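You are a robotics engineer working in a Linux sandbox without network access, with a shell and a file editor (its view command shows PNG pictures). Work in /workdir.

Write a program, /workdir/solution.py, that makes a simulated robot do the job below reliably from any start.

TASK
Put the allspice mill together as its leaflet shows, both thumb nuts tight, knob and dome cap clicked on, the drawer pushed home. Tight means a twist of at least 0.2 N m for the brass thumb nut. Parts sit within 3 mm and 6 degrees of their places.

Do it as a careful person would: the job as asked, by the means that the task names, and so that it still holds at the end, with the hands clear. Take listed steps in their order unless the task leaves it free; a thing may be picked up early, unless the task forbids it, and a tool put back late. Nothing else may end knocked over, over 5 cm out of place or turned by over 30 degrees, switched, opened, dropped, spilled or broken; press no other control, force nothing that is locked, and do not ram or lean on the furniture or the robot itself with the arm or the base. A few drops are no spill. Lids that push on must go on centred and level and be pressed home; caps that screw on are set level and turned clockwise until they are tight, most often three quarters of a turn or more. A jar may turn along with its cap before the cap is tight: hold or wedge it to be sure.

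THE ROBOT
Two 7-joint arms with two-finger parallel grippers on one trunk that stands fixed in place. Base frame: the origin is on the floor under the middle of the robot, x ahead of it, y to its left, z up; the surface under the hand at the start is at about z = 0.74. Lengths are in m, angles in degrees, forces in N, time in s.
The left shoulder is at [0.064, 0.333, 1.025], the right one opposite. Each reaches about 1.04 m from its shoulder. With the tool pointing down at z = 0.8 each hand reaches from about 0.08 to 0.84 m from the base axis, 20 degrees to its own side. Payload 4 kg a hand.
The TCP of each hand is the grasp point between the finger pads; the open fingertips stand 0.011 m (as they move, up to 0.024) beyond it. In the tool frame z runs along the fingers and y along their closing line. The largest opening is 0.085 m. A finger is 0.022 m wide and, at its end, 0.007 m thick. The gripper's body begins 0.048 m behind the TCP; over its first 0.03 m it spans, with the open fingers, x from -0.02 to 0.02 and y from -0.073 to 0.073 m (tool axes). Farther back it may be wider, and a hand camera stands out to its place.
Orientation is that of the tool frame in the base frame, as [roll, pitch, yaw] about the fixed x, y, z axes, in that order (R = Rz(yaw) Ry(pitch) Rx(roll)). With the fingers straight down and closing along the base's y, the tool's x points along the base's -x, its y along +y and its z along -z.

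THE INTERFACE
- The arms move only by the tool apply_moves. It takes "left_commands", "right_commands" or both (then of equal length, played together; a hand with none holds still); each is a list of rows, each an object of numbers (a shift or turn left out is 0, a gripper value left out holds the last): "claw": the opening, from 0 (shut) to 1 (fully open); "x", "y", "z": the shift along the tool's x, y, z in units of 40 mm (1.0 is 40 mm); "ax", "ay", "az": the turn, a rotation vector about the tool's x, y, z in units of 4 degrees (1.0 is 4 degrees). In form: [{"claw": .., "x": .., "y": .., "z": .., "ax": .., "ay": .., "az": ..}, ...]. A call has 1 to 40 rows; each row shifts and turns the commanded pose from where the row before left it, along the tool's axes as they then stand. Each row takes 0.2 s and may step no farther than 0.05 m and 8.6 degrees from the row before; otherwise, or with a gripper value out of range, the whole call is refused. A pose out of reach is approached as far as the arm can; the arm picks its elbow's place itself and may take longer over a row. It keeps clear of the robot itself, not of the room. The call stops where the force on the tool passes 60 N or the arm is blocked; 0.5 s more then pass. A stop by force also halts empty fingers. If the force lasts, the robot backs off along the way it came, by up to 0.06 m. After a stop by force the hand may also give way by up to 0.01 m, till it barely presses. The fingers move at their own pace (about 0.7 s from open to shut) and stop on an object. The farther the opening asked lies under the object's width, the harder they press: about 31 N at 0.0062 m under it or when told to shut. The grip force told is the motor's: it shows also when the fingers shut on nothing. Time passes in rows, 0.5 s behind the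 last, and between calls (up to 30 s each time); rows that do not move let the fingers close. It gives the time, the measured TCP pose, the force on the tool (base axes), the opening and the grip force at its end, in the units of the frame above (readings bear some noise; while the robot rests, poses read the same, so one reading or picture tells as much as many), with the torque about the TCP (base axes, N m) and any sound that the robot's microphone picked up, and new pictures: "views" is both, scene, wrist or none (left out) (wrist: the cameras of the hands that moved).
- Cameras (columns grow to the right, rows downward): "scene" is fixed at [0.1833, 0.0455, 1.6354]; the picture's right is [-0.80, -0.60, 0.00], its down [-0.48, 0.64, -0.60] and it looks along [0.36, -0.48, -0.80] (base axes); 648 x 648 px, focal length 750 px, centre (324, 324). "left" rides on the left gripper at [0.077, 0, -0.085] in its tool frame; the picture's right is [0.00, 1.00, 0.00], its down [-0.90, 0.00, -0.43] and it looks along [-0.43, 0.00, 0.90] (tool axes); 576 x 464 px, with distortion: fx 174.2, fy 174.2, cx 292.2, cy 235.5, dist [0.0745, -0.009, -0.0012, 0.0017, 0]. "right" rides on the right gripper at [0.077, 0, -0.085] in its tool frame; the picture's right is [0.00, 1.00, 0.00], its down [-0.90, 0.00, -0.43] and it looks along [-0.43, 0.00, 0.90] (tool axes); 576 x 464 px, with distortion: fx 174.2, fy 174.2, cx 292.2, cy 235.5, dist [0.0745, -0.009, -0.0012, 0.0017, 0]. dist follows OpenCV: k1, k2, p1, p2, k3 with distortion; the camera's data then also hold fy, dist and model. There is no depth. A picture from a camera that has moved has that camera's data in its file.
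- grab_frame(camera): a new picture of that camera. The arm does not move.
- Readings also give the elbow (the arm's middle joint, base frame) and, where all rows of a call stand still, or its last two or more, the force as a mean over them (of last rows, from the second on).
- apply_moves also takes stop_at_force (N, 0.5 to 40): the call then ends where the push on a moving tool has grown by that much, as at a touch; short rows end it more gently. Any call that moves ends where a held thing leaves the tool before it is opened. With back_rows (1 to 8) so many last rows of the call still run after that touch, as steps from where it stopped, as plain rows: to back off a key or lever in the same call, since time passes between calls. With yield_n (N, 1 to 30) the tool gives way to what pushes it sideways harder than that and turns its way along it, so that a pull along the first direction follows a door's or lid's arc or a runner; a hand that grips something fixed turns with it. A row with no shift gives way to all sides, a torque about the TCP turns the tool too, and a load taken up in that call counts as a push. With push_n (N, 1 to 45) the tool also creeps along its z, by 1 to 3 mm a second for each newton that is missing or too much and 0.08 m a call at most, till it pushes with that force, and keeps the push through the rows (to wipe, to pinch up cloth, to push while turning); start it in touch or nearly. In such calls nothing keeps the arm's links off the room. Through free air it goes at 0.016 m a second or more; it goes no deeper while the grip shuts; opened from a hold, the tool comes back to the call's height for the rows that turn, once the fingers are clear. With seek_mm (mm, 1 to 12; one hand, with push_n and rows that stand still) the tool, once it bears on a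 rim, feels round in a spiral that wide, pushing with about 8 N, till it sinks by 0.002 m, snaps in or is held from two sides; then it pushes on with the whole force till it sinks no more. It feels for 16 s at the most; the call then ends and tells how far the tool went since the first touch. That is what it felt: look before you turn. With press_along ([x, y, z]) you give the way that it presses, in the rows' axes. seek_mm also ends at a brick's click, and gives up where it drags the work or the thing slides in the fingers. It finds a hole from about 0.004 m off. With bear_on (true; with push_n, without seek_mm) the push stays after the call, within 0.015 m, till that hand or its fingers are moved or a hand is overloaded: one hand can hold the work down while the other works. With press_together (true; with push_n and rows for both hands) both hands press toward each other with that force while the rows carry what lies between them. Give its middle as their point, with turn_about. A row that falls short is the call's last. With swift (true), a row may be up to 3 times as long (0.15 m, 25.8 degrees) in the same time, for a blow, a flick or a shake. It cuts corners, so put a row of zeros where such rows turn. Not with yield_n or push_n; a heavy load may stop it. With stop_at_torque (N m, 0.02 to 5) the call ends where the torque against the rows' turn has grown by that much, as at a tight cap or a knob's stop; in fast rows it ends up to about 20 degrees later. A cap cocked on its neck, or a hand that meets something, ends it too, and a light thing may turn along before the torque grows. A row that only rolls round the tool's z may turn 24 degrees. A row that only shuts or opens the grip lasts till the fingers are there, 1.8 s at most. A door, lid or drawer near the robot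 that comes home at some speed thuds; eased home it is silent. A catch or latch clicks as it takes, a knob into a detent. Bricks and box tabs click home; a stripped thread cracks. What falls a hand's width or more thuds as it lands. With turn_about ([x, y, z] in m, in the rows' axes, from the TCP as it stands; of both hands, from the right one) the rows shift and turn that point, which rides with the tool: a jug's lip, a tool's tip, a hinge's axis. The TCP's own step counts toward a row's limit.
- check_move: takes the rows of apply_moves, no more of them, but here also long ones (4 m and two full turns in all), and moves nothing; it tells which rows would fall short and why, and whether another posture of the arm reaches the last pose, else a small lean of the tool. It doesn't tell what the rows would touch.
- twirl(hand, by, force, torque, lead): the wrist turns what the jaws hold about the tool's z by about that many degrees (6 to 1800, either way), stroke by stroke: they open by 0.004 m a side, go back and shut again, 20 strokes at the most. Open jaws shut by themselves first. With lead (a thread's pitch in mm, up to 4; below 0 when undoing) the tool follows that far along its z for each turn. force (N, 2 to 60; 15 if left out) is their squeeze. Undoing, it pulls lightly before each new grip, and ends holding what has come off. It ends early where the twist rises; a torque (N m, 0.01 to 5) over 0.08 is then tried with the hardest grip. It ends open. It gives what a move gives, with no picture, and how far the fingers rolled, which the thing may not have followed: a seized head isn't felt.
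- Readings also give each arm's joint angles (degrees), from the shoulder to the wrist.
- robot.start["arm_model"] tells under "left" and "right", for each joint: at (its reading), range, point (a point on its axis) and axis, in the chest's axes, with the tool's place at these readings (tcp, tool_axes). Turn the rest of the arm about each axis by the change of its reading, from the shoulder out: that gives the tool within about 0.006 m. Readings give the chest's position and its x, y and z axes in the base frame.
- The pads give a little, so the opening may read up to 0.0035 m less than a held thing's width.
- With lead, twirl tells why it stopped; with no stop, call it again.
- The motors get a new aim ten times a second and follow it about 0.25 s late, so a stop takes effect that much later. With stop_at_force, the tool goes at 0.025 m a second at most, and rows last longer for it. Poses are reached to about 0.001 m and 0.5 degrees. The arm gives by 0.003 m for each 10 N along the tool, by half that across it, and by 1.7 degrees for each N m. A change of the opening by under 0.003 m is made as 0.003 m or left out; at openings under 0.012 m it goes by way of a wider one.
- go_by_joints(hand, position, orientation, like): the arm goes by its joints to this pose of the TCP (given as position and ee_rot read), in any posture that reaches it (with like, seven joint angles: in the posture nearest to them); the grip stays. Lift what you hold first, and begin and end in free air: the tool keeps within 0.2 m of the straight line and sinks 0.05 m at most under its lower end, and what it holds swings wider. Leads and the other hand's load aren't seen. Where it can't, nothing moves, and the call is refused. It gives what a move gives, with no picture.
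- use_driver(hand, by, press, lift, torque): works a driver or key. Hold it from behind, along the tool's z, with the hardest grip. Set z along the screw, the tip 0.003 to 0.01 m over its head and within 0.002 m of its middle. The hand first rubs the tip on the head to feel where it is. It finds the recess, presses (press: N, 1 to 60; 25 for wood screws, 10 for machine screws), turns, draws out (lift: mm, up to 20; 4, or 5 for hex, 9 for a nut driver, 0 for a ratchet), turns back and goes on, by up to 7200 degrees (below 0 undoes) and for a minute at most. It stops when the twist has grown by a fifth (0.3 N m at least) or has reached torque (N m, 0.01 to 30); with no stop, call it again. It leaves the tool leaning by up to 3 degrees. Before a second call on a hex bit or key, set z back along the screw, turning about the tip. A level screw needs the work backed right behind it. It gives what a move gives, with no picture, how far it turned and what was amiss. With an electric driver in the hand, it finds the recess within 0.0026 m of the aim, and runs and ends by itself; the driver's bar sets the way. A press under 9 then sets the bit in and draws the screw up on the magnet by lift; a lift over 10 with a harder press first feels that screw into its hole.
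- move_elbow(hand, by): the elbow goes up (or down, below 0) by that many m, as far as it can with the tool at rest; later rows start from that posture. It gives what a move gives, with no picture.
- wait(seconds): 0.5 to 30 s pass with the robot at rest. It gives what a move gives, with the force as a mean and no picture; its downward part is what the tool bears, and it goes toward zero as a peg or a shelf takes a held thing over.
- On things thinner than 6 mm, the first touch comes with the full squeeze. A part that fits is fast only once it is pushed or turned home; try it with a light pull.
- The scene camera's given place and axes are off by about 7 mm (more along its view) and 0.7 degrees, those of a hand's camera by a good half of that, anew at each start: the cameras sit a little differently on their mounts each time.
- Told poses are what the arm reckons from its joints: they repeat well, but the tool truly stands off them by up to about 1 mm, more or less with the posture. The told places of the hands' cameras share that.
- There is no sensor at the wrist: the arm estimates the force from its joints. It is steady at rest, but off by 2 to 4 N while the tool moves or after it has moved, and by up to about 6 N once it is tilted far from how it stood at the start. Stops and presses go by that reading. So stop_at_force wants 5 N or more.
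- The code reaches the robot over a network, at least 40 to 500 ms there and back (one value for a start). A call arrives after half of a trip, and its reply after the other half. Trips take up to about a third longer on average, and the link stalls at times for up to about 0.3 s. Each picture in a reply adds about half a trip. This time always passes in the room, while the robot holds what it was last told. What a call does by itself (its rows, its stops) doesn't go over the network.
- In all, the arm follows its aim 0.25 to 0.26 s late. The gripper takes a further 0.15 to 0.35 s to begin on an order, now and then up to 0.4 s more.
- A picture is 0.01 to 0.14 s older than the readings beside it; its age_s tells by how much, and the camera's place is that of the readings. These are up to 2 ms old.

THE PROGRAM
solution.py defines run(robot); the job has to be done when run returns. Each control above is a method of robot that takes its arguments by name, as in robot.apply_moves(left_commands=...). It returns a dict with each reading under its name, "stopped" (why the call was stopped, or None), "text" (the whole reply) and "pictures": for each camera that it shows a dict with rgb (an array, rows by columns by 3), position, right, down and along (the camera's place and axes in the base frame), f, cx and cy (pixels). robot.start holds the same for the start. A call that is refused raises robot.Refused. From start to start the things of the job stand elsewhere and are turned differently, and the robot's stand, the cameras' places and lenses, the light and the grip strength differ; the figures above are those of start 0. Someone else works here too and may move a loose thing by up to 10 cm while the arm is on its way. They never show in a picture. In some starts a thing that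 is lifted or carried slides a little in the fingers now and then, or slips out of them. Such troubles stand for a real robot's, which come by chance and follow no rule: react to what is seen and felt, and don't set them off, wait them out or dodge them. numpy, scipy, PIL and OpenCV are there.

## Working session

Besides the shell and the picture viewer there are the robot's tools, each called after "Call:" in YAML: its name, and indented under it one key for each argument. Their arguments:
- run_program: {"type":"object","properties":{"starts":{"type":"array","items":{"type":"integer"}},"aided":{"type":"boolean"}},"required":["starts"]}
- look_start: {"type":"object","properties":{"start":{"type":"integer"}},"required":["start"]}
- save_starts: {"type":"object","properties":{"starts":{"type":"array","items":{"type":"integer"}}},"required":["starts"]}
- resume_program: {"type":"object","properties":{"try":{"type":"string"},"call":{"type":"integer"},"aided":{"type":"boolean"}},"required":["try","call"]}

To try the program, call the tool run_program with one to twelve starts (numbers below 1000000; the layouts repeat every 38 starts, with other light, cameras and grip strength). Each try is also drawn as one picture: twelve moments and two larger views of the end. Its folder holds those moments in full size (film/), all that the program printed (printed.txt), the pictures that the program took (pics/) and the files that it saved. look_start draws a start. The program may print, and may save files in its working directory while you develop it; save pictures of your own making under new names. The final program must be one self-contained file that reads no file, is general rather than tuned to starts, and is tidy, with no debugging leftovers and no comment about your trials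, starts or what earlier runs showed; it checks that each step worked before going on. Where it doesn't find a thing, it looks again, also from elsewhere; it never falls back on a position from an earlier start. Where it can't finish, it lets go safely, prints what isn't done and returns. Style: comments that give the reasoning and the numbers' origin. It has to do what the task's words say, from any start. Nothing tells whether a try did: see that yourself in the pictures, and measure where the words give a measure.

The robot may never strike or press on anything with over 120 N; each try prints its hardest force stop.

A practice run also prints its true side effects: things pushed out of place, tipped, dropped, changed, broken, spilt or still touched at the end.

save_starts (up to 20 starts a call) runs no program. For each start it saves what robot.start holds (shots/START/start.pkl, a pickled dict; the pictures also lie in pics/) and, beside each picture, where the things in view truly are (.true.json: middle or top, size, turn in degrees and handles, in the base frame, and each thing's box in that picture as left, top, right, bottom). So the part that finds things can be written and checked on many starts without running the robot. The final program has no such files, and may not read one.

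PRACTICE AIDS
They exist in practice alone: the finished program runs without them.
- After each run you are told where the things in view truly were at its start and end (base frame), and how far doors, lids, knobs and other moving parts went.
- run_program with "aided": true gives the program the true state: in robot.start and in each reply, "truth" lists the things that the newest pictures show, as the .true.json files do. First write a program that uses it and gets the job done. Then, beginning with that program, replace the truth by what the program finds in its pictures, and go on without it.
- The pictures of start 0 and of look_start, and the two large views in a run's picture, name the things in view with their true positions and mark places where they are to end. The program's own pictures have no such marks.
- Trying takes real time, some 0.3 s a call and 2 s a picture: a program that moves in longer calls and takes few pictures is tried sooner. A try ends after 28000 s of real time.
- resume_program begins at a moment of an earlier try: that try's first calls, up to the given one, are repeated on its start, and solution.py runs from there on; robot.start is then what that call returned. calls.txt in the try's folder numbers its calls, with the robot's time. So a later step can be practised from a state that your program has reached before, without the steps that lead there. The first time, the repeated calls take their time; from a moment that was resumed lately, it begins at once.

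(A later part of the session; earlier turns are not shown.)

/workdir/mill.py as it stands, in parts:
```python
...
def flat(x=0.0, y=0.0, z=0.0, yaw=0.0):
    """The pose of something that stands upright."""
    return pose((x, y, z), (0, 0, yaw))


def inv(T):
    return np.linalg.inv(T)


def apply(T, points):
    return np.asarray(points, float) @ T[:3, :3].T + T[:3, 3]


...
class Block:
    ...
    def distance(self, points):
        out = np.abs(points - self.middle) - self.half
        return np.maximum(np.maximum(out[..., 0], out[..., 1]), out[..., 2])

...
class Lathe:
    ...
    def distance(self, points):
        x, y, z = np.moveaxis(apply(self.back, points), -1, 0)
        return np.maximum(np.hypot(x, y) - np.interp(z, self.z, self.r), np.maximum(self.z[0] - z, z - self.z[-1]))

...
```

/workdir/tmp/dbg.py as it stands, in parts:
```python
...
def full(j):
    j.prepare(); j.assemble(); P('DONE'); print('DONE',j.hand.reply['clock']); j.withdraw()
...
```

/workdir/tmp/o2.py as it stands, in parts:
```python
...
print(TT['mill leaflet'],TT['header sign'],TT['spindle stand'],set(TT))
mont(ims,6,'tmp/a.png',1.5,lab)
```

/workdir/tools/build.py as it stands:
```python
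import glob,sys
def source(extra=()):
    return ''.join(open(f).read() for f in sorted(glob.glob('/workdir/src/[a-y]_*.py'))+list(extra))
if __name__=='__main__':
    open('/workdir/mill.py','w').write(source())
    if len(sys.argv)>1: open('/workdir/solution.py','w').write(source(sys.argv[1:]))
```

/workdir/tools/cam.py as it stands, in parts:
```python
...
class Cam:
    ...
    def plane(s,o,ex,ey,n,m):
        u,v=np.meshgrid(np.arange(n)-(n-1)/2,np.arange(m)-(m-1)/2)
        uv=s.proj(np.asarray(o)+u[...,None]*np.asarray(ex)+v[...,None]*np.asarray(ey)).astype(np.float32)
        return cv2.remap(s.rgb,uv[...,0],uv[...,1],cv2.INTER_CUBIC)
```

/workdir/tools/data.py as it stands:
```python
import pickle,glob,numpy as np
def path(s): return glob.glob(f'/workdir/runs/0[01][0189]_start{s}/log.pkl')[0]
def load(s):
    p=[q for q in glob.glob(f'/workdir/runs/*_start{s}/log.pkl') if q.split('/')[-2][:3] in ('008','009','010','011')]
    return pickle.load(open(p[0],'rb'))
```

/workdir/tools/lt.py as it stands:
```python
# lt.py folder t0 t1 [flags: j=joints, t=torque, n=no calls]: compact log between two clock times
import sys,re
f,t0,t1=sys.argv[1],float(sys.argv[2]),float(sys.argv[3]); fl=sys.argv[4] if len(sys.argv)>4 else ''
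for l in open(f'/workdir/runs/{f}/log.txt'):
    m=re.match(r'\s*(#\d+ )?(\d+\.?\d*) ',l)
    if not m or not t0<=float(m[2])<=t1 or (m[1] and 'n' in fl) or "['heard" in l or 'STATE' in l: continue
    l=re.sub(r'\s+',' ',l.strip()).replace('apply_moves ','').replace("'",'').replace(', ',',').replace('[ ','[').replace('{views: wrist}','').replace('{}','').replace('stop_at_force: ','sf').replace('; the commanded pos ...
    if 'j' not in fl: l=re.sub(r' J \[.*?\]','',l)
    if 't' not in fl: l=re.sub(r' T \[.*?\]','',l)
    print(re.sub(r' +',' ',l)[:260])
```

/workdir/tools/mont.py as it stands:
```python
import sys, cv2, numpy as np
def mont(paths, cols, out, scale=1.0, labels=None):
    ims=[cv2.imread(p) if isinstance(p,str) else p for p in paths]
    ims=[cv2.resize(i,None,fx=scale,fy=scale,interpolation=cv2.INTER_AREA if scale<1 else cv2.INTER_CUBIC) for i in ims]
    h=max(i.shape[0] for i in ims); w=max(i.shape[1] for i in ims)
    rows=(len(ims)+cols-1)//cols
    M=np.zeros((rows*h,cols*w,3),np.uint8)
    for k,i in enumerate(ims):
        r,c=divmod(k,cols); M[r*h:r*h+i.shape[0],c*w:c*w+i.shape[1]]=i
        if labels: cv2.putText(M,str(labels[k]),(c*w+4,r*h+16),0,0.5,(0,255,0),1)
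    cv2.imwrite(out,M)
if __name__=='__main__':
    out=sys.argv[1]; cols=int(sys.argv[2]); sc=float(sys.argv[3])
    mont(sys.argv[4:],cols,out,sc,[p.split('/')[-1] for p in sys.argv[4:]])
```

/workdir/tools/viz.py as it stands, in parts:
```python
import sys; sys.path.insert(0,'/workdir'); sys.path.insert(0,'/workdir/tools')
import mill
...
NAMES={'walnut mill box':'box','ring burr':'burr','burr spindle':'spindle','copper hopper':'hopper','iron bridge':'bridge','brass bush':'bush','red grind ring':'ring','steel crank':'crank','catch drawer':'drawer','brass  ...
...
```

```bash
cd /workdir && cat src/g_recognise.py
```

```text
# ---------------------------------------------------------------------------
# Telling the parts apart
# ---------------------------------------------------------------------------

TABLE = 740.0  # its stated height; the box's pictures give it more closely

# foot: above the table, where the part is laid out; levels: heights of its clearest edges; period: the turn after
# which it looks the same (0 if round); least: the merit under which a match is taken for something else (lower for
# parts with thin or faint edges); tints: as `tint` gives them, for brass also with the light mirrored in it.
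Look = collections.namedtuple('Look', 'foot levels period least tints')
LOOKS = dict(
    box=Look(0, (67.5,), 180, 0.42, [(-0.70, 0.14, 0.05)]),
    burr=Look(0, (20,), 0, 0.38, [(-0.57, -0.01, 0.03)]),
    spindle=Look(5, (11,), 0, 0.24, [(-0.31, -0.01, 0.07)]),
    hopper=Look(0, (46,), 0, 0.42, [(-0.96, 0.38, -0.30)]),
    bridge=Look(23, (7.7,), 180, 0.55, [(-0.64, -0.17, 0.28)]),
    nut=Look(0, (13.7,), 0, 0.53, [(-0.17, 0.10, -0.58), (0.1, 0.0, -0.3), (0.3, -0.15, 0.05)]),
    bush=Look(0, (20,), 0, 0.43, [(-0.26, 0.12, -0.53), (0.0, 0.0, -0.3)]),
    ring=Look(0, (13.7,), 0, 0.45, [(-0.81, 0.66, 0.10)]),
    crank=Look(0, (4.5, 13.7), 360, 0.34, [(-0.05, -0.09, 0.18)]),
    cap=Look(0, (13.7,), 0, 0.52, [(-1.07, -0.05, 0.13)]),
    knob=Look(0, (20,), 0, 0.55, [(-0.75, 0.16, 0.01)]),
    drawer=Look(0, (39,), 180, 0.40, [(-0.75, 0.15, -0.14)]),
)
TINT_SPREAD = np.array([0.2, 0.06, 0.12])
BORED = 'nut', 'bush', 'ring', 'crank'  # they show a dark hole from above


def hole_mark(views, name, T):
    """How much darker the middle of a part's top is than the rest; a hole gives 0.5 or more."""
    shape = SHAPES[name]
    r, z = (7, 13.7) if name == 'crank' else (0.72 * shape.radius, shape.height + 0.1)
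    return contrast(views, shape, T, [(r, 0, z), (-r, 0, z), (0, r, z), (0, -r, z)], [(0, 0, z)])


def off_tint(name, outlines, T):
    """A cost, 0.4 at most, for how far a thing's colour lies from the part's."""
    return min(0.03 * np.mean(((tint(outlines, T) - LOOKS[name].tints) / TINT_SPREAD) ** 2, axis=1).min(), 0.4)


def recognise(views, name, T, reach=3.0, hidden_by=()):
    """Fit a part near T. Gives how surely it is that part, from its edges, colour and marks, and its pose."""
    shape, look = SHAPES[name], LOOKS[name]
    outlines = best_outlines(views, shape, T, hidden_by)
    T, merit = fit_upright(outlines, T, reach, 4 if look.period else 0)
    if not merit:
        return 0.0, T
    merit -= off_tint(name, outlines, T)
    seen_in = [o.view for o in outlines]
    if name in (*BORED, 'cap', 'knob') and (hole := hole_mark(seen_in, name, T)) is not None:
        merit -= np.clip(0.45 - hole if name in BORED else hole - 0.3, 0, 0.3)
    if name == 'drawer':  # its brass knob is yellower than what lies to either side of it
        knob = contrast(seen_in, shape, T, [(x, -45, 31.5) for x in (-3, 0, 3)], [(x, -45, 31) for x in around(20)], 1)
        merit -= np.clip(0.3 - (knob or 0), 0, 0.3)
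    return merit, T


def opening_mark(views, T):
    """How much darker the middle of the box's -y wall is than its sides: over 0.1 at the opening, about 0 at the back."""
    walls, middle = ([(x, -57.8, z) for x in xs for z in (18, 26)] for xs in ((-48, -38, 38, 48), (-12, 0, 12)))
    mark = contrast(views, SHAPES['box'], T, walls, middle)
    return 0.08 if mark is None else mark


def lug_turn(views, T):
    """The burr's pose, turned to its two small lugs: they are less yellow than the table on either side of them."""
    a, marks = np.radians(np.arange(360)), np.zeros(360)
    tops = np.array([np.c_[r * np.cos(a), r * np.sin(a), 6.2 + 0 * a] for r in (21.5, 22.8)])
    for outline in best_outlines(views, SHAPES['burr'], T, count=6):
        view = outline.view
        uv = view.project(apply(T, tops))
        yellow = (np.log(sample(view.rgb.astype(np.float32), uv) + 25) @ CHANNELS[1]).mean(axis=0)
        yellow = ndimage.uniform_filter1d(yellow, 9, mode='wrap')
        hidden = Shape(cylinder(20.7, 0, 20.5)).hides(tops[0], apply(inv(T), view.camera[:3, 3]))
        hidden = ndimage.maximum_filter1d(hidden | (sample(view.free, uv, cv2.INTER_NEAREST)[0] == 0), 29, mode='wrap')
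        left, right = (np.roll(yellow, side) - yellow for side in around(14))  # a lug is 16 degrees wide
        marks += (np.minimum(left, right) + np.abs(left - right) / 4) * ~hidden / outline.scale ** 2
    return T @ flat(yaw=wrap(np.argmax(ndimage.gaussian_filter1d(marks[:180] + marks[180:], 2, mode='wrap')), 180))


def sightings(plan, name, table):
    """Places in the plan where the part may be, with their merits, the likeliest first."""
    look, found = LOOKS[name], []
    count = 3 if name in ('box', 'hopper', 'bridge', 'drawer') else 10  # little else looks like the large parts
    for _, T in plan.candidates(SHAPES[name], table + look.foot, look.levels, look.period, count):
        found.append(recognise(plan.views, name, T))
        if name == 'drawer':  # its rim looks the same from either end
            found.append(recognise(plan.views, name, T @ flat(0, 20.5, 0, 180), 6))
    return sorted((f for f in found if f[0] >= look.least), key=lambda f: -f[0])


# Turns from upright into the poses in which a part can come to rest. The second is a quarter turn from upright.
RESTS = {name: [(0, 0, 0), (0, -90, 0), (0, 180, 0)] for name in ROUND} | dict(
    spindle=[(0, 0, 0), (0, -95, 0)],  # on its cone's rim and its tip
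    hopper=[(0, 0, 0), (0, -90, 0)],  # these three are alike from above and below
    ring=[(0, 0, 0), (0, -90, 0)],
    bridge=[(0, 0, 0)],
    box=[(0, 0, 0)],
    crank=[(0, 0, 0), (0, -90, 0), (0, 184, 0), (90, 0, 0), (-90, 0, 0)],
    drawer=[(0, 0, 0), (-90, 0, 0), (0, 180, 0), (0, 90, 0), (0, -90, 0)])
LONG = dict(spindle=60, bridge=30, crank=30)  # they may lie with one end on something, as steeply as this


def locate(views, name, place, floors, reach):
    """Fit a part near a place, in any pose in which it can rest on one of the floors. Gives its merit and pose.

    All poses are tried roughly first, a long part's in pictures of half the size; the best are then fitted closely."""
    shape, found, leans = SHAPES[name], [], name in LONG
    step, rough = 2 + 2 * leans, [view.shrunk(1 + leans) for view in views]
    shifts = np.array([(*xy, floor - floors[0]) for xy in grid((reach, step), (reach, step)) for floor in floors])

    def laid(rest, lean, yaw):
        T = flat(*place, 0, yaw) @ pose(turn=(0, lean, 0)) @ pose(turn=rest) @ pose(-shape.middle)
        return moved(T, (floors[0] - apply(T, shape.points)[:, 2].min()) * UP)

    for rest in RESTS[name]:
        turns = name not in ROUND or abs(pose(turn=rest)[2, 2]) < 0.5
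        steepest = LONG.get(name, 0) * turns
        for angles in itertools.product(range(-steepest, steepest + 1, 30), range(0, 360 if turns else 1, 30)):
            outlines = [o for o in best_outlines(rough, shape, laid(rest, *angles), count=3) if len(o.points) >= 8]
            if outlines:
                poses = [laid(rest, *(angles + finer)) for finer in grid((10 * leans * turns, 10), (10 * turns, 10))]
                scores = np.array([match(outlines, T, shifts) for T in poses])
                i, j = np.unravel_index(scores.argmax(), scores.shape)
                found.append((scores[i, j], moved(poses[i], shifts[j]), turns))
    best = 0.0, flat(*place, floors[0])
    for _, T, turns in sorted(found, key=lambda f: -f[0])[:10]:
        frame = flat(*apply(T, shape.middle), np.degrees(np.arctan2(-T[0, 1], T[1, 1])))
        outlines = best_outlines(views, shape, T, count=3)
        spread = (3, 3, 0.5 + 3 * leans, 0, (2 + 4 * leans) * turns, 10 * turns)
        T, merit = fit(outlines, T, spread, (2, 2, 2 * leans, 0, 4 * leans * turns, 4 * turns), frame)
        sunk = max(floors[0] - 1.5 - apply(T, shape.points)[:, 2].min(), 0)  # into the table, which cannot be
        if merit:
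            best = max(best, (merit * (1 - off_tint(name, outlines, T)) - sunk / 20, T), key=lambda b: b[0])
    return best


def new_edges(view, earlier, table, known, taken):
    """The view with only those edges that neither an earlier picture from its place nor the known parts explain.

    `taken` are the points of things that stood in the earlier picture, and have been moved since."""
    old = earlier.field.copy()
    for points in taken:
        hull = cv2.convexHull(earlier.project(points).astype(np.int32))
        cv2.polylines(cv2.fillConvexPoly(old, hull, 0), [hull], True, 0, 4)
    ground = np.insert(grid((200, 50), (200, 50)) + view.camera[:2, 3], 2, table, axis=1)
    warp = cv2.findHomography(earlier.project(ground), view.project(ground))[0]
    old = cv2.warpPerspective(old, warp, view.free.shape[::-1])
    # An old edge explains one that lies within a pixel of it and runs the same way.
    way = view.field / (norm(view.field) + 1e-3)[..., None]
    explained = np.max([np.sum(way * np.roll(old, shift, (0, 1)), axis=2) for shift in grid((1, 1), (1, 1))], axis=0)
    for shape, T in known:
        for u, v in Outline(view, shape, T).draw(T)[0]:
            cv2.circle(explained, (round(u), round(v)), 2, 1.0, -1)
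    return view.but(field=view.field * (np.clip(1 - 1.5 * explained, 0, 1) * view.free)[..., None])


def new_things(views, z, radius):
    """The places at which most of the views' edges fall together on the plane z, within this radius."""
    plan = Plan([view.but(rgb=norm(view.field) ** 2) for view in views])
    edges, total = 0, 0.01
    for strength, weight in plan.layers(z):
        edges, total = edges + strength * weight, total + weight
    edges = cv2.GaussianBlur(edges / total, None, 0.7 * radius / CELL)
    j, i = np.nonzero((edges == ndimage.maximum_filter(edges, int(radius) + 1)) & (edges > 0.1 * edges.max()))
    return [plan.origin + CELL * np.array([i[k], j[k]]) for k in np.argsort(-edges[j, i])[:5]]


def stereo_points(a, b, table, known):
    """Points above the table, from two views that were taken side by side at the same height.

    Laid on the table's plane, the two pictures differ only by a shift along the line between the cameras,
    and the shift grows with a point's height."""
    eye, other = a.camera[:3, 3], b.camera[:3, 3]
    frame = flat(eye[0], eye[1], table, np.degrees(np.arctan2(*(other - eye)[1::-1])))
    xs, ys = np.meshgrid(np.arange(-560, 480, CELL), np.arange(-480, 480, CELL))
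    ground = apply(frame, np.dstack([xs, ys, 0 * xs]))
    pictures, free = [], []
    for view in (a, b):
        uv = view.project(ground)
        pictures.append(np.uint8(np.log(sample(view.rgb, uv) + 25.0) * 100 - 320))
        mask = view.free.copy()
        for points in known:  # with 4 pixels around them
            hull = cv2.convexHull(view.project(points).astype(np.int32))
            cv2.polylines(cv2.fillConvexPoly(mask, hull, 0), [hull], True, 0, 9)
        free.append(sample(mask, uv, cv2.INTER_NEAREST) * (apply(inv(view.camera), ground)[..., 2] > 100))
    # 92 cells of shift are a height of about 220 mm.
    matcher = cv2.StereoSGBM_create(-4, 96, 5, P1=300, P2=2400, disp12MaxDiff=1, preFilterCap=31,
                                    uniquenessRatio=15, speckleWindowSize=60, speckleRange=2)
    shift = matcher.compute(*pictures) / 16
    sharp = np.abs(cv2.Scharr(pictures[0], cv2.CV_32F, 1, 0, scale=1 / 32)).max(axis=2) > 4  # more than wood grain
    j, i = np.nonzero((shift > 1) & sharp & (free[0] > 0))
    both = free[1][j, (i - shift[j, i]).astype(int)] > 0
    ground, shift = ground[j[both], i[both]], shift[j[both], i[both]] * CELL
    return ground + (shift / (shift + norm(other - eye)))[:, None] * (eye - ground)


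def relief(views, table, known=()):
    """The tops of all that stands on the table, one point for each 5 mm square; `known` are things to leave out."""
    clouds = [stereo_points(a, b, table, known) for a, b in zip(views, views[1:]) if 60 < apart(a.camera, b.camera) < 130]
    low, high = np.array([*BENCH, (table + 8, table + 240)]).T + [(50, -50, 0), (50, 150, 0)]
    votes = np.zeros(np.int32((high - low) / 5) + 1, np.uint8)
    for points in clouds:
        votes[tuple(np.int32((points[((points > low) & (points < high)).all(axis=1)] - low) / 5).T)] += 1
    # A mismatch is a small patch, or is seen in one pair only: keep the larger ones in which several pairs agree.
    patches, count = ndimage.label(votes, np.ones((3, 3, 3)))
    size, agreed = (np.bincount(patches[votes > n], minlength=count + 1) for n in (0, 1))
    real = (size >= 40) & (agreed >= 3)
    tops = (real[patches] * (np.arange(votes.shape[2]) + 1)).max(axis=2)
    i, j = np.nonzero(tops)
    return low + 5 * np.c_[i + 0.5, j + 0.5, tops[i, j] - 0.5]
```

```bash
cd /workdir && export OMP_NUM_THREADS=1 OPENBLAS_NUM_THREADS=1 && python3 tools/build.py tmp/dbg.py && cat > tmp/cl.py <<'E'
# cl.py folder [xmin xmax ymin ymax]: height map of the clutter -> tmp/a.png
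import sys; sys.path.insert(0,'/workdir/tools')
from viz import *
def hmap(pts,parts=(),box=(250,1000,-850,300),S=0.9):
    x0,x1,y0,y1=box; im=np.full((int((x1-x0)*S),int((y1-y0)*S),3),40,np.uint8)
    def uv(p): return int((y1-p[1])*S),int((x1-p[0])*S)
    for p in pts[np.argsort(pts[:,2])]:
        c=cv2.applyColorMap(np.uint8([[np.clip((p[2]-740),0,255)]]),cv2.COLORMAP_TURBO)[0,0]; cv2.circle(im,uv(p),2,c.tolist(),-1)
    for n,T in parts: cv2.circle(im,uv(T[:3,3]),5,(255,255,255),1); cv2.putText(im,n,uv(T[:3,3]),0,0.4,(255,255,255))
    for x in range(300,1000,100): cv2.putText(im,str(x),(0,uv((x,0))[1]),0,0.35,(200,200,200))
    for y in range(-800,300,100): cv2.putText(im,str(y),(uv((0,y))[0],10),0,0.35,(200,200,200))
    return im
if __name__=='__main__':
    b=pickle.load(open(f'runs/{sys.argv[1]}/bench.pkl','rb')); cv2.imwrite('tmp/a.png',hmap(b['clutter'],b['parts']))
E
python3 tmp/cl.py 024_start64 && python3 - <<'E'
import cv2,numpy as np
p='/workdir/runs/024_start64/pics/%03d_right.png'
ims=[cv2.imread(p%i) for i in (2,22,247,248,252,253)]
cv2.imwrite('/workdir/tmp/m.png',np.vstack([np.hstack(ims[:3]),np.hstack(ims[3:])]))
E
```

```text
 024_start64 -0.05/0.06/0.05 0.01/0.04/-0.06 -0.08/-0.02/0.13 0.03/-0.11/-0.04 0.08/-0.06/0.04 0.00/-0.08/-0.07 0.05/-0.09/0.03 0.12/0.07/0.04 -0.09/-0.01/0.10S21 0.08/0.22/0.07 -0.06/-0.07/0.00S26 0.11/0.18/0.07 g19 
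 024_start64 0.01/0.00/-0.09 0.05/0.00/0.01 -0.04/0.00/0.01 -0.07/-0.04/0.05 0.03/0.09/-0.09 -0.04/-0.05/0.03 0.02/0.09/0.08 0.02/0.11/-0.08 -0.03/0.03/-0.03S32 0.02/0.12/0.05 0.00/0.14/-0.01 g19
```

View /workdir/tmp/m.png

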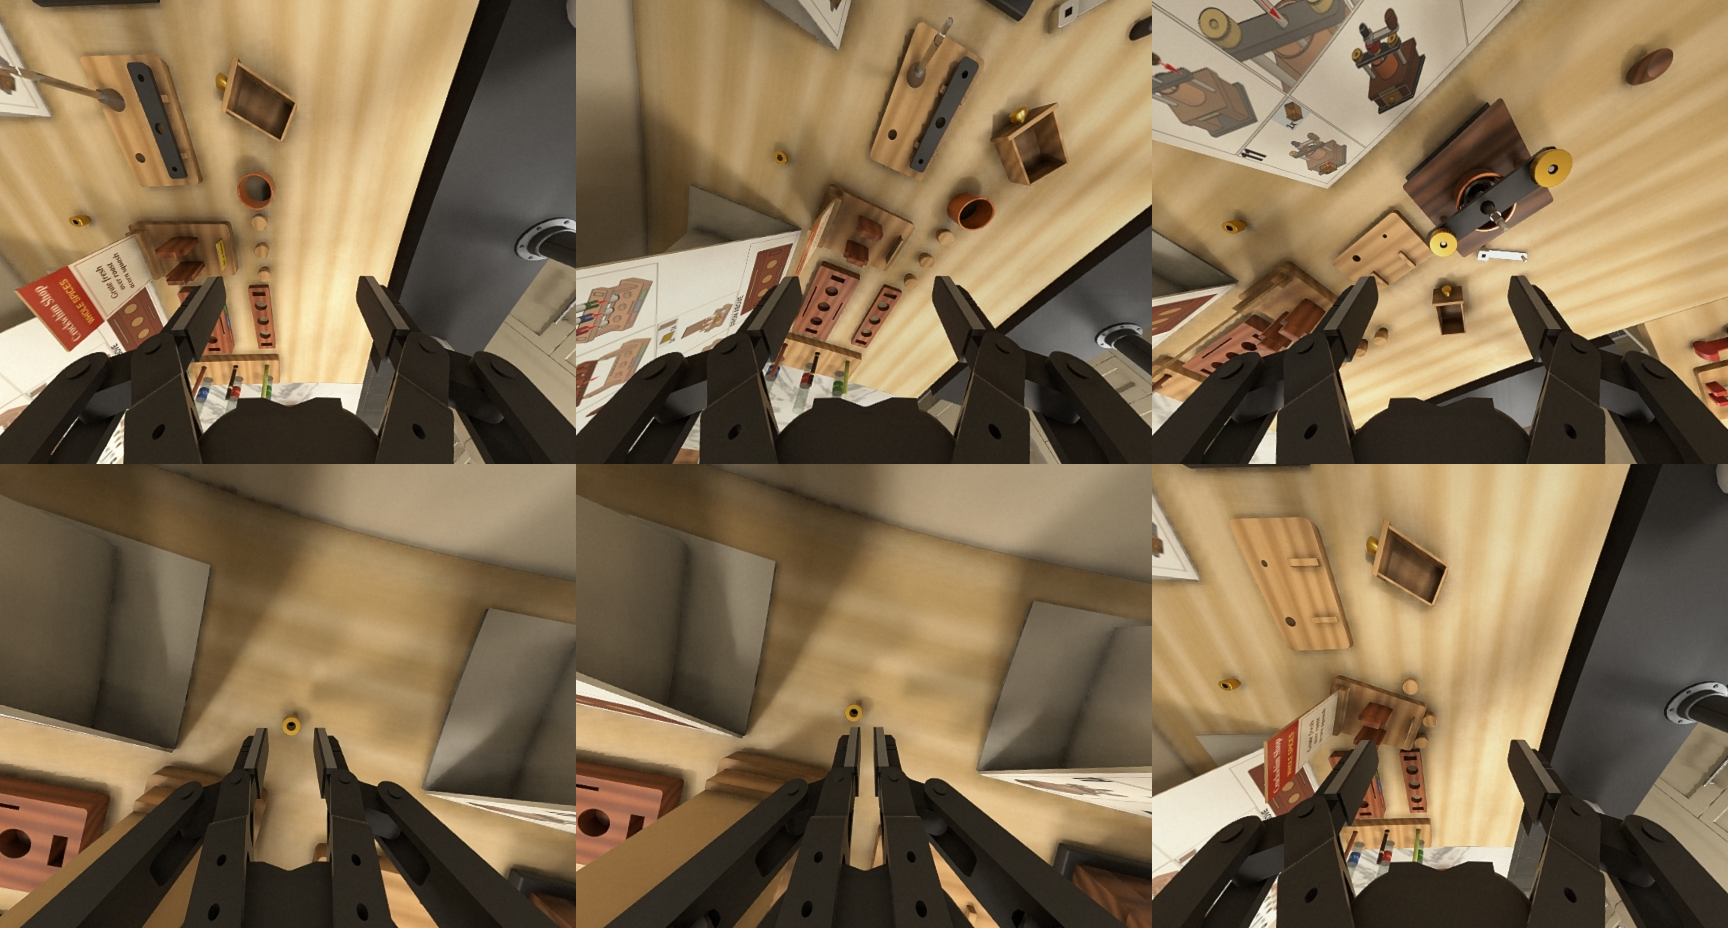

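View /workdir/tmp/a.png

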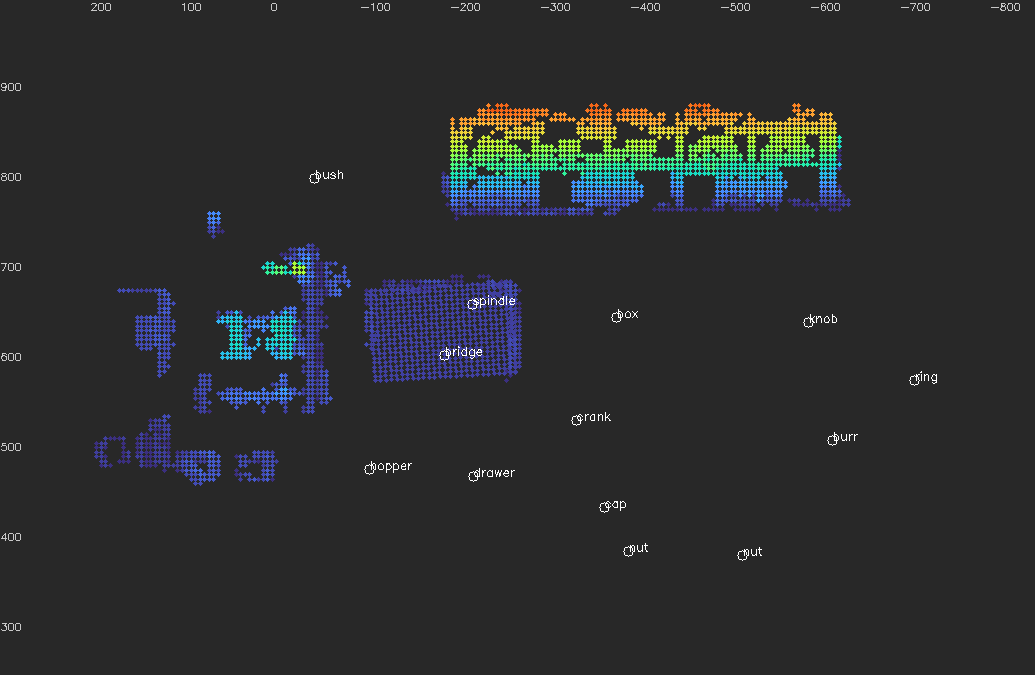

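```bash
cd /workdir && export OMP_NUM_THREADS=1 OPENBLAS_NUM_THREADS=1 && cat > tmp/nb.py <<'E'
import sys; sys.path.insert(0,'/workdir/tools')
from viz import *
import glob,collections
lay=pickle.load(open('tmp/layouts.pkl','rb'))
real={int(f.split('start')[1].split('/')[0])%38:f for f in sorted(glob.glob('runs/0*/bench.pkl'))}
for s in range(38):
    parts=[t for t in lay[s] if t['name'] in NAMES]
    P=np.array([t['centre'] for t in parts])*1000
    cl=pickle.load(open(real[s],'rb'))['clutter'] if s in real else None
    out=[]
    for t in lay[s]:
        if t['name'] in NAMES or 'stand' in t['name'] and 'spindle' in t['name']: continue
        top=t['foot_top_z'][1]*1000-740
        if top<60: continue
        sx,sy,sz=np.array(t['size'])*1000; T=flat(t['centre'][0]*1000,t['centre'][1]*1000,0,t['yaw'])
        d=Block((-sx/2,sx/2),(-sy/2,sy/2),(-1e4,1e4)).distance(apply(inv(T),P))
        if d.min()>250: continue
        seen=''
        if cl is not None:
            ins=Block((-sx/2,sx/2),(-sy/2,sy/2),(-1e4,1e4)).distance(apply(inv(T),cl))<5
            seen='seen %.0f'%(cl[ins,2].max()-740 if ins.any() else 0)
        out.append(f"{t['name'][:14]}({T[0,3]:.0f},{T[1,3]:.0f} {sx:.0f}x{sy:.0f} h{top:.0f} d{d.min():.0f} {NAMES[parts[d.argmin()]['name']]} {seen})")
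    print(s,' '.join(out))
E
python3 tmp/nb.py
```

```text
0 header sign(701,15 100x3 h175 d115 bridge seen 90) rack upright(627,-13 12x46 h77 d131 bridge seen 80) mill leaflet(862,-353 420x193 h265 d46 cap seen 210)
1 rack upright(677,37 12x46 h77 d125 bridge seen 80) header sign(751,65 100x3 h175 d109 bridge seen 75) mill leaflet(927,-369 420x193 h265 d100 spindle seen 190)
2 header sign(701,15 100x3 h175 d98 bush seen 101) rack upright(627,-13 12x46 h77 d71 bush seen 81) rack upright(627,43 12x46 h77 d127 bush seen 81) mill leaflet(865,-355 420x193 h265 d59 spindle seen 216)
3 header sign(701,15 100x3 h175 d117 bridge seen 92) rack upright(627,-13 12x46 h77 d128 hopper seen 82) mill leaflet(870,-324 420x193 h265 d63 spindle seen 212)
4 header sign(751,-35 100x3 h175 d118 bridge seen 146) rack upright(677,-63 12x46 h77 d105 hopper seen 81) rack upright(677,-7 12x46 h77 d161 hopper seen 81) mill leaflet(910,-379 420x193 h265 d57 spindle seen 196)
5 square column(162,-727 30x30 h80 d204 nut seen 0) header sign(751,15 100x3 h175 d62 bush seen 115) rack upright(677,-13 12x46 h77 d114 bush seen 80) mill leaflet(914,-336 420x193 h265 d60 spindle seen 190)
6 square column(112,-677 30x30 h80 d223 burr seen 0) header sign(701,65 100x3 h175 d142 bridge seen 40) rack upright(627,37 12x46 h77 d158 bridge seen 85) mill leaflet(851,-294 420x193 h265 d63 spindle seen 215)
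7 header sign(701,-35 100x3 h175 d55 bush seen 134) rack upright(627,-63 12x46 h77 d71 bush seen 84) mill leaflet(871,-475 420x193 h265 d115 box seen 199)
8 header sign(701,-85 100x3 h175 d134 bridge seen 140) rack upright(627,-57 12x46 h77 d163 hopper seen 80) rack upright(627,-113 12x46 h77 d107 hopper seen 80) mill leaflet(856,-457 420x193 h265 d50 spindle seen 215)
9 rack upright(677,37 12x46 h77 d146 bridge seen 79) header sign(751,65 100x3 h175 d114 bush seen 89) mill leaflet(914,-278 420x193 h265 d48 spindle seen 189)
10 header sign(701,15 100x3 h175 d147 bridge seen 106) rack upright(627,-13 12x46 h77 d129 bush seen 81) rack upright(627,43 12x46 h77 d185 bush seen 81) mill leaflet(874,-377 420x193 h265 d62 spindle seen 211)
11 square column(162,-727 30x30 h80 d242 nut seen 0) header sign(751,15 100x3 h175 d136 hopper seen 120) rack upright(677,-13 12x46 h77 d91 hopper seen 80) mill leaflet(903,-339 420x193 h265 d42 spindle seen 190)
12 rack upright(627,-13 12x46 h77 d85 hopper seen 80) header sign(701,15 100x3 h175 d138 bridge seen 140) mill leaflet(867,-365 420x193 h265 d72 spindle seen 205)
13 header sign(701,15 100x3 h175 d72 bush seen 140) rack upright(627,-13 12x46 h77 d125 bush seen 85) mill leaflet(853,-362 420x193 h265 d42 spindle seen 210)
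14 rack upright(627,-13 12x46 h77 d192 bridge seen 85) header sign(701,15 100x3 h175 d176 bridge seen 105) mill leaflet(876,-389 420x193 h265 d81 spindle seen 195)
15 header sign(701,15 100x3 h175 d144 hopper ) rack upright(627,-13 12x46 h77 d97 hopper ) mill leaflet(871,-360 420x193 h265 d56 spindle )
16 header sign(701,15 100x3 h175 d130 bridge ) rack upright(627,-13 12x46 h77 d146 bridge ) square column(112,-727 30x30 h80 d236 crank ) mill leaflet(861,-413 420x193 h265 d59 bush )
17 square column(212,-727 30x30 h80 d248 box ) grinder housin(204,-837 54x56 h93 d249 box ) rack upright(727,-13 12x46 h77 d146 bridge ) header sign(801,15 100x3 h175 d130 bridge ) mill leaflet(980,-376 420x193 h265 d68 spindle )
18 header sign(701,-35 100x3 h175 d86 hopper seen 140) rack upright(627,-63 12x46 h77 d70 bush seen 85) mill leaflet(868,-411 420x193 h265 d48 spindle seen 205)
19 rack upright(677,37 12x46 h77 d139 bridge ) square column(162,-677 30x30 h80 d250 drawer ) header sign(751,65 100x3 h175 d123 bridge ) mill leaflet(919,-317 420x193 h265 d55 bush )
20 header sign(701,15 100x3 h175 d118 bush ) rack upright(627,-13 12x46 h77 d134 bush ) mill leaflet(866,-363 420x193 h265 d52 spindle )
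21 rack upright(677,37 12x46 h77 d123 bridge ) header sign(751,65 100x3 h175 d107 bridge ) mill leaflet(910,-213 420x193 h265 d65 cap )
22 rack upright(727,37 12x46 h77 d156 hopper seen 80) header sign(801,65 100x3 h175 d140 hopper seen 95) mill leaflet(966,-289 420x193 h265 d66 spindle seen 170)
23 header sign(701,15 100x3 h175 d112 bridge ) rack upright(627,-13 12x46 h77 d128 bridge ) mill leaflet(858,-359 420x193 h265 d75 spindle )
24 header sign(751,-35 100x3 h175 d112 hopper seen 175) rack upright(677,-63 12x46 h77 d73 hopper seen 80) rack upright(677,-7 12x46 h77 d129 hopper seen 80) mill leaflet(916,-417 420x193 h265 d39 bush seen 190)
25 header sign(751,-35 100x3 h175 d138 bridge seen 145) rack upright(677,-63 12x46 h77 d154 bridge seen 80) rack upright(677,-7 12x46 h77 d210 bridge seen 80) mill leaflet(907,-400 420x193 h265 d54 spindle seen 185)
26 header sign(701,15 100x3 h175 d100 bush seen 136) rack upright(627,-13 12x46 h77 d126 hopper seen 81) mill leaflet(865,-413 420x193 h265 d104 spindle seen 206)
27 header sign(751,-35 100x3 h175 d138 bridge ) rack upright(677,-63 12x46 h77 d154 bridge ) rack upright(677,-7 12x46 h77 d193 bush ) mill leaflet(920,-450 420x193 h265 d86 burr )
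28 rack upright(627,37 12x46 h77 d111 bush ) header sign(701,65 100x3 h175 d126 bush ) mill leaflet(860,-391 420x193 h265 d54 spindle )
29 header sign(751,-35 100x3 h175 d78 bush ) rack upright(677,-63 12x46 h77 d122 drawer ) rack upright(677,-7 12x46 h77 d130 bush ) mill leaflet(908,-410 420x193 h265 d49 spindle )
30 square column(162,-777 30x30 h80 d213 crank ) header sign(751,-35 100x3 h175 d88 bush ) rack upright(677,-63 12x46 h77 d130 bridge ) rack upright(677,-7 12x46 h77 d140 bush ) mill leaflet(910,-439 420x193 h265 d45 spindle )
31 rack upright(627,-13 12x46 h77 d65 bush seen 80) header sign(701,15 100x3 h175 d49 bush seen 130) rack upright(627,43 12x46 h77 d121 bush seen 80) mill leaflet(875,-280 420x193 h265 d106 spindle seen 200)
32 rack upright(727,-13 12x46 h77 d83 hopper ) header sign(801,15 100x3 h175 d136 bridge ) mill leaflet(954,-451 420x193 h265 d46 spindle )
33 rack upright(677,37 12x46 h77 d126 bridge ) header sign(751,65 100x3 h175 d110 bridge ) mill leaflet(920,-368 420x193 h265 d40 bush )
34 square column(112,-727 30x30 h80 d246 nut ) header sign(701,15 100x3 h175 d130 bridge ) rack upright(627,-13 12x46 h77 d146 bridge ) mill leaflet(873,-312 420x193 h265 d44 crank )
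35 header sign(701,65 100x3 h175 d104 bridge ) rack upright(627,37 12x46 h77 d120 bridge ) mill leaflet(860,-294 420x193 h265 d48 nut )
36 header sign(701,-85 100x3 h175 d147 bridge ) rack upright(627,-57 12x46 h77 d182 bush ) rack upright(627,-113 12x46 h77 d163 bridge ) mill leaflet(867,-401 420x193 h265 d106 spindle )
37 header sign(751,15 100x3 h175 d129 bridge ) rack upright(677,-13 12x46 h77 d145 bridge ) mill leaflet(914,-395 420x193 h265 d62 spindle )
```

```bash
cd /workdir
python3 tools/lt.py 024_start5 50 420 n | grep -v '^[0-9]* locate.* 16 ' | cut -c1-190 | head -70
```

```text
53 mount [-2.9 1.95 1.97 0.01 0.21 0.23] table 739.9 bias [-0.67 0.2 0.02] cpu 20
53 13 box 695,-346,-91; ring 617,-660,0; cap 542,-313,0; hopper 560,-161,0; knob 736,-508,0; nut 735,-645,0; bridge 699,-173,95; bush 813,-48,0; nut 381,-514,0; drawer 415,-374,17; burr 569,
75 spot crank True merit 0.67 moved [-0.31 0.43] -0.2 tool yaw 124 tilt -0
83 DROP crank from [596.31 -356.1 822.89]
84 TROUBLE the crank slipped out of the fingers
161 locate crank 3 [567. -398.] [740.] merit 0.47 mid [554.8 -393.4 749.3] lean 90 axis -112 yaw -22 cpu 6.6
161 examine crank True rest 3 truth [555. -393. 749.] foot 738 yaw -22.0 tilt 90
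161 searched crank True truth [555. -393. 749.] foot 738 yaw -22.0 tilt 90
161 plan crank cost 10.6 pick [530. -380. 767.] [158. 25.] put [467. -575. 762.] [118. -55.] cpu 0.1
161 plan crank {turning: False} cost 0.1 pick [523. -377. 766.] [158. 0.] put [447. -575. 765.] [148. 0.] cpu 0.1
200 locate crank 3 [475. -596.] [740.] merit 0.53 mid [475.1 -596.2 749.1] lean 90 axis -122 yaw -32 cpu 8.6
200 examine crank True rest 3 truth [475. -596. 749.] foot 738 yaw -32.0 tilt 90
200 plan crank cost 1.6 pick [456. -581. 767.] [148. 35.] put [470. -579. 762.] [118. -55.] cpu 0.3
242 TROUBLE the arm stopped on its way (out of reach)
242 plan crank cost 1.3 pick [461. -603. 764.] [-153. -55.] put [465. -603. 765.] [146. 35.] cpu 0.3
244 TROUBLE the arm stopped on its way (out of reach)
244 plan crank cost 1.3 pick [461. -603. 764.] [-153. -55.] put [465. -603. 765.] [146. 35.] cpu 0.2
245 TROUBLE the arm stopped on its way (out of reach)
245 plan crank cost 1.3 pick [461. -603. 764.] [-153. -55.] put [465. -603. 765.] [146. 35.] cpu 0.3
247 TROUBLE the arm stopped on its way (out of reach)
247 FAILED crank the arm stopped on its way (out of reach)
250 TROUBLE the arm stopped on its way (out of reach)
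251 TROUBLE the arm stopped on its way (out of reach)
252 TROUBLE the arm stopped on its way (out of reach)
254 TROUBLE the arm stopped on its way (out of reach)
254 FAILED drawer the arm stopped on its way (out of reach)
259 spot nut True merit 0.80 moved [0.3 -0.19] 0.0 tool yaw 150 tilt -10
268 DROP nut from [709.11 -484.8 862.09]
270 TROUBLE the nut slipped out of the fingers
318 TROUBLE the arm stopped on its way (out of reach)
318 searched nut False truth [713. -517. 747.] foot 740 yaw 174.0 tilt 0
319 TROUBLE the arm stopped on its way (out of reach)
319 searched nut False truth [713. -517. 747.] foot 740 yaw 174.0 tilt 0
320 TROUBLE the arm stopped on its way (out of reach)
320 searched nut False truth [713. -517. 747.] foot 740 yaw 174.0 tilt 0
320 TROUBLE the arm stopped on its way (out of reach)
320 searched nut False truth [713. -517. 747.] foot 740 yaw 174.0 tilt 0
320 FAILED nut the arm stopped on its way (out of reach)
325 spot burr True merit 0.67 moved [0.19 0.12] 1.0 tool yaw 89 tilt -0
333 TROUBLE the burr wasnt gripped
338 TROUBLE the arm stopped on its way (out of reach)
339 TROUBLE the arm stopped on its way (out of reach)
340 TROUBLE the arm stopped on its way (out of reach)
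340 FAILED burr the arm stopped on its way (out of reach)
348 spot cap True merit 0.86 moved [0.36 -0.04] 0.0 tool yaw 75 tilt -0
355 DROP cap from [564.12 -317.52 807.29]
356 TROUBLE the cap slipped out of the fingers
406 TROUBLE the arm stopped on its way (out of reach)
406 searched cap False truth [542. -359. 749.] foot 736 yaw 179.0 tilt 90
```

```bash
cd /workdir && python3 tools/lt.py 024_start7 70 520 n | cut -c1-190 | head -60
```

```text
80 spot burr True merit 0.64 moved [-0.1 0.73] -1.0 tool yaw 82 tilt 0
91 hold burr 1 kept [-0. 0. -0.] slid [-0.1 0.1 -0.1] gain -0.01 w 40.0 yaw 96 tilt -0 TRUE [0.4 0. -0.8] tilt 0 (thought 0)
91 box q 0.62 [-0.51 0.01] 0.09
95 sink burr True calls 3 off (box frame) [-0.1 -0. -0.1] F [1.8 2.5 2.2]
98 box q 0.65 [-0.09 -0.3 ] -0.04
98 part burr 1 q 0.76 [0.5 -0.1 68. 0. 0. 180. ] truth [659. -439. 818.] foot 808 yaw 96.0 tilt 0 box yaw -84.6
101 spot spindle True merit 0.48 moved [-0.06 0.37] 0.0 tool yaw 75 tilt -0
110 DROP spindle from [644.04 -314.22 825.14]
111 TROUBLE the spindle slipped out of the fingers
149 locate spindle 16 [632. -268.] [739. 755.] merit 0.35 mid [634.6 -273.6 779.3] lean 48 axis -81 yaw 99 cpu 5.2
149 locate spindle 16 [186. -82.] [739.] merit 0.04 mid [159.9 -69.1 789.9] lean 34 axis -32 yaw 148 cpu 3.1
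149 locate spindle 16 [188. 2.] [739.] merit 0.06 mid [207.4 -6.1 782.4] lean 45 axis -39 yaw 141 cpu 1.4
149 locate spindle 16 [182. -344.] [739.] merit 0.03 mid [175.4 -331.8 792.6] lean 25 axis -10 yaw 170 cpu 3.3
176 locate spindle 3 [635. -274.] [739. 755.] merit 0.43 mid [627.6 -282.8 758.4] lean 100 axis -99 yaw -98 cpu 3.5
176 examine spindle True rest 1 truth [628. -282. 759.] foot 732 yaw 6.0 tilt 100
176 searched spindle True truth [628. -282. 759.] foot 732 yaw 6.0 tilt 100
176 plan spindle cost 6.8 pick [625. -297. 772.] [81. 20.] put [643. -437. 867.] [170. -80.] cpu 0.0
176 plan spindle {turning: False} cost 4.7 pick [626. -294. 772.] [-99. -10.] put [426. -496. 765.] [156. -10.] cpu 0.1
203 locate spindle 3 [628. -283.] [739. 755.] merit 0.44 mid [627.6 -282.7 758.6] lean 100 axis -99 yaw -98 cpu 4.5
203 examine spindle True rest 1 truth [628. -282. 759.] foot 732 yaw 5.0 tilt 100
203 TROUBLE the spindle wasnt gripped
203 plan spindle cost 6.6 pick [626. -296. 773.] [81. 15.] put [643. -436. 865.] [170. -85.] cpu 0.1
203 plan spindle {turning: False} cost 4.6 pick [626. -290. 773.] [-99. 20.] put [429. -497. 766.] [156. 20.] cpu 0.1
229 locate spindle 3 [628. -283.] [739. 755.] merit 0.44 mid [627.4 -282.6 759. ] lean 100 axis -99 yaw -98 cpu 5.4
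229 examine spindle True rest 1 truth [628. -282. 759.] foot 732 yaw 5.0 tilt 100
229 TROUBLE the spindle wasnt gripped
229 plan spindle cost 10.0 pick [625. -297. 773.] [81. 20.] put [643. -437. 867.] [170. -80.] cpu 0.1
229 plan spindle {turning: False} cost 4.9 pick [627. -289. 773.] [-99. 25.] put [431. -498. 766.] [156. 25.] cpu 0.1
270 locate spindle 3 [436. -500.] [739.] merit 0.23 mid [453.1 -507.6 763.8] lean 116 axis 156 yaw 156 cpu 4.1
270 examine spindle False rest 1 truth [437. -500. 748.] foot 726 yaw -106.0 tilt 95
270 TROUBLE the spindle rolled away
314 locate spindle 16 [458. -512.] [739.] merit 0.31 mid [457.5 -508.4 753.8] lean 103 axis 157 yaw 156 cpu 3.7
314 locate spindle 16 [634. -232.] [739. 755.] merit 0.11 mid [651.4 -234.1 794.1] lean 158 axis 126 yaw 126 cpu 6.0
314 locate spindle 16 [980. 76.] [739.] merit 0.06 mid [972.8 51.1 762.5] lean 79 axis -100 yaw 80 cpu 3.0
343 locate spindle 3 [458. -508.] [739.] merit 0.31 mid [457.1 -507.7 753.5] lean 101 axis 157 yaw 156 cpu 3.9
343 examine spindle True rest 1 truth [437. -500. 748.] foot 726 yaw -106.0 tilt 95
343 searched spindle True truth [437. -500. 748.] foot 726 yaw -106.0 tilt 95
343 plan spindle cost 7.2 pick [445. -502. 767.] [-23. 25.] put [644. -437. 866.] [170. -76.] cpu 0.1
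343 plan spindle {turning: False} cost 0.1 pick [449. -504. 767.] [157. 0.] put [502. -527. 767.] [157. 0.] cpu 0.1
381 locate spindle 3 [511. -530.] [739.] merit 0.29 mid [510.2 -531.2 764.7] lean 115 axis 157 yaw 157 cpu 3.6
381 examine spindle False rest 1 truth [490. -522. 748.] foot 726 yaw -106.0 tilt 95
381 TROUBLE the spindle rolled away
381 FAILED spindle the spindle rolled away
393 spot nut True merit 0.82 moved [-0.04 0.41] 0.0 tool yaw 45 tilt 0
402 DROP nut from [602.09 -550.08 842.64]
403 TROUBLE the nut slipped out of the fingers
441 locate nut 16 [528. -540.] [739.] merit 0.32 mid [525.7 -534. 751.8] lean 92 axis -112 yaw -111 cpu 0.6
441 locate nut 16 [594. -560.] [739.] merit 0.76 mid [595.5 -560.3 745.6] lean 0 axis 0 yaw 0 cpu 0.6
441 locate nut 16 [488. -524.] [739.] merit 0.24 mid [479. -520.7 751.8] lean 90 axis -121 yaw -120 cpu 0.6
441 locate nut 16 [636. -234.] [739. 755.] merit 0.15 mid [631.4 -225. 751.9] lean 92 axis 0 yaw 5 cpu 0.8
460 locate nut 3 [595. -560.] [739.] merit 0.79 mid [595.5 -560. 746.1] lean 0 axis 0 yaw 0 cpu 0.8
460 examine nut True rest 0 truth [596. -560. 747.] foot 740 yaw -98.0 tilt 0
460 searched nut True truth [596. -560. 747.] foot 740 yaw -98.0 tilt 0
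468 spot nut True merit 0.81 moved [0.17 0.25] 0.0 tool yaw 45 tilt -0
476 hold nut 1 kept [-0.4 -0. -0.2] slid [-1.1 0.8 -3.2] gain 0.02 w 25.5 yaw 45 tilt 0 TRUE [-0. -0.3 -0.8] tilt 1 (thought 0)
480 sink nut True calls 3 off (box frame) [-0.5 0.1 0. ] F [0.5 -0.2 2.8]
483 RECOVERED nut 97 s
488 spot crank True merit 0.58 moved [-0.41 0.19] 0.4 tool yaw 164 tilt 0
497 DROP crank from [562.06 -546.04 822.04]
498 TROUBLE the crank slipped out of the fingers
```

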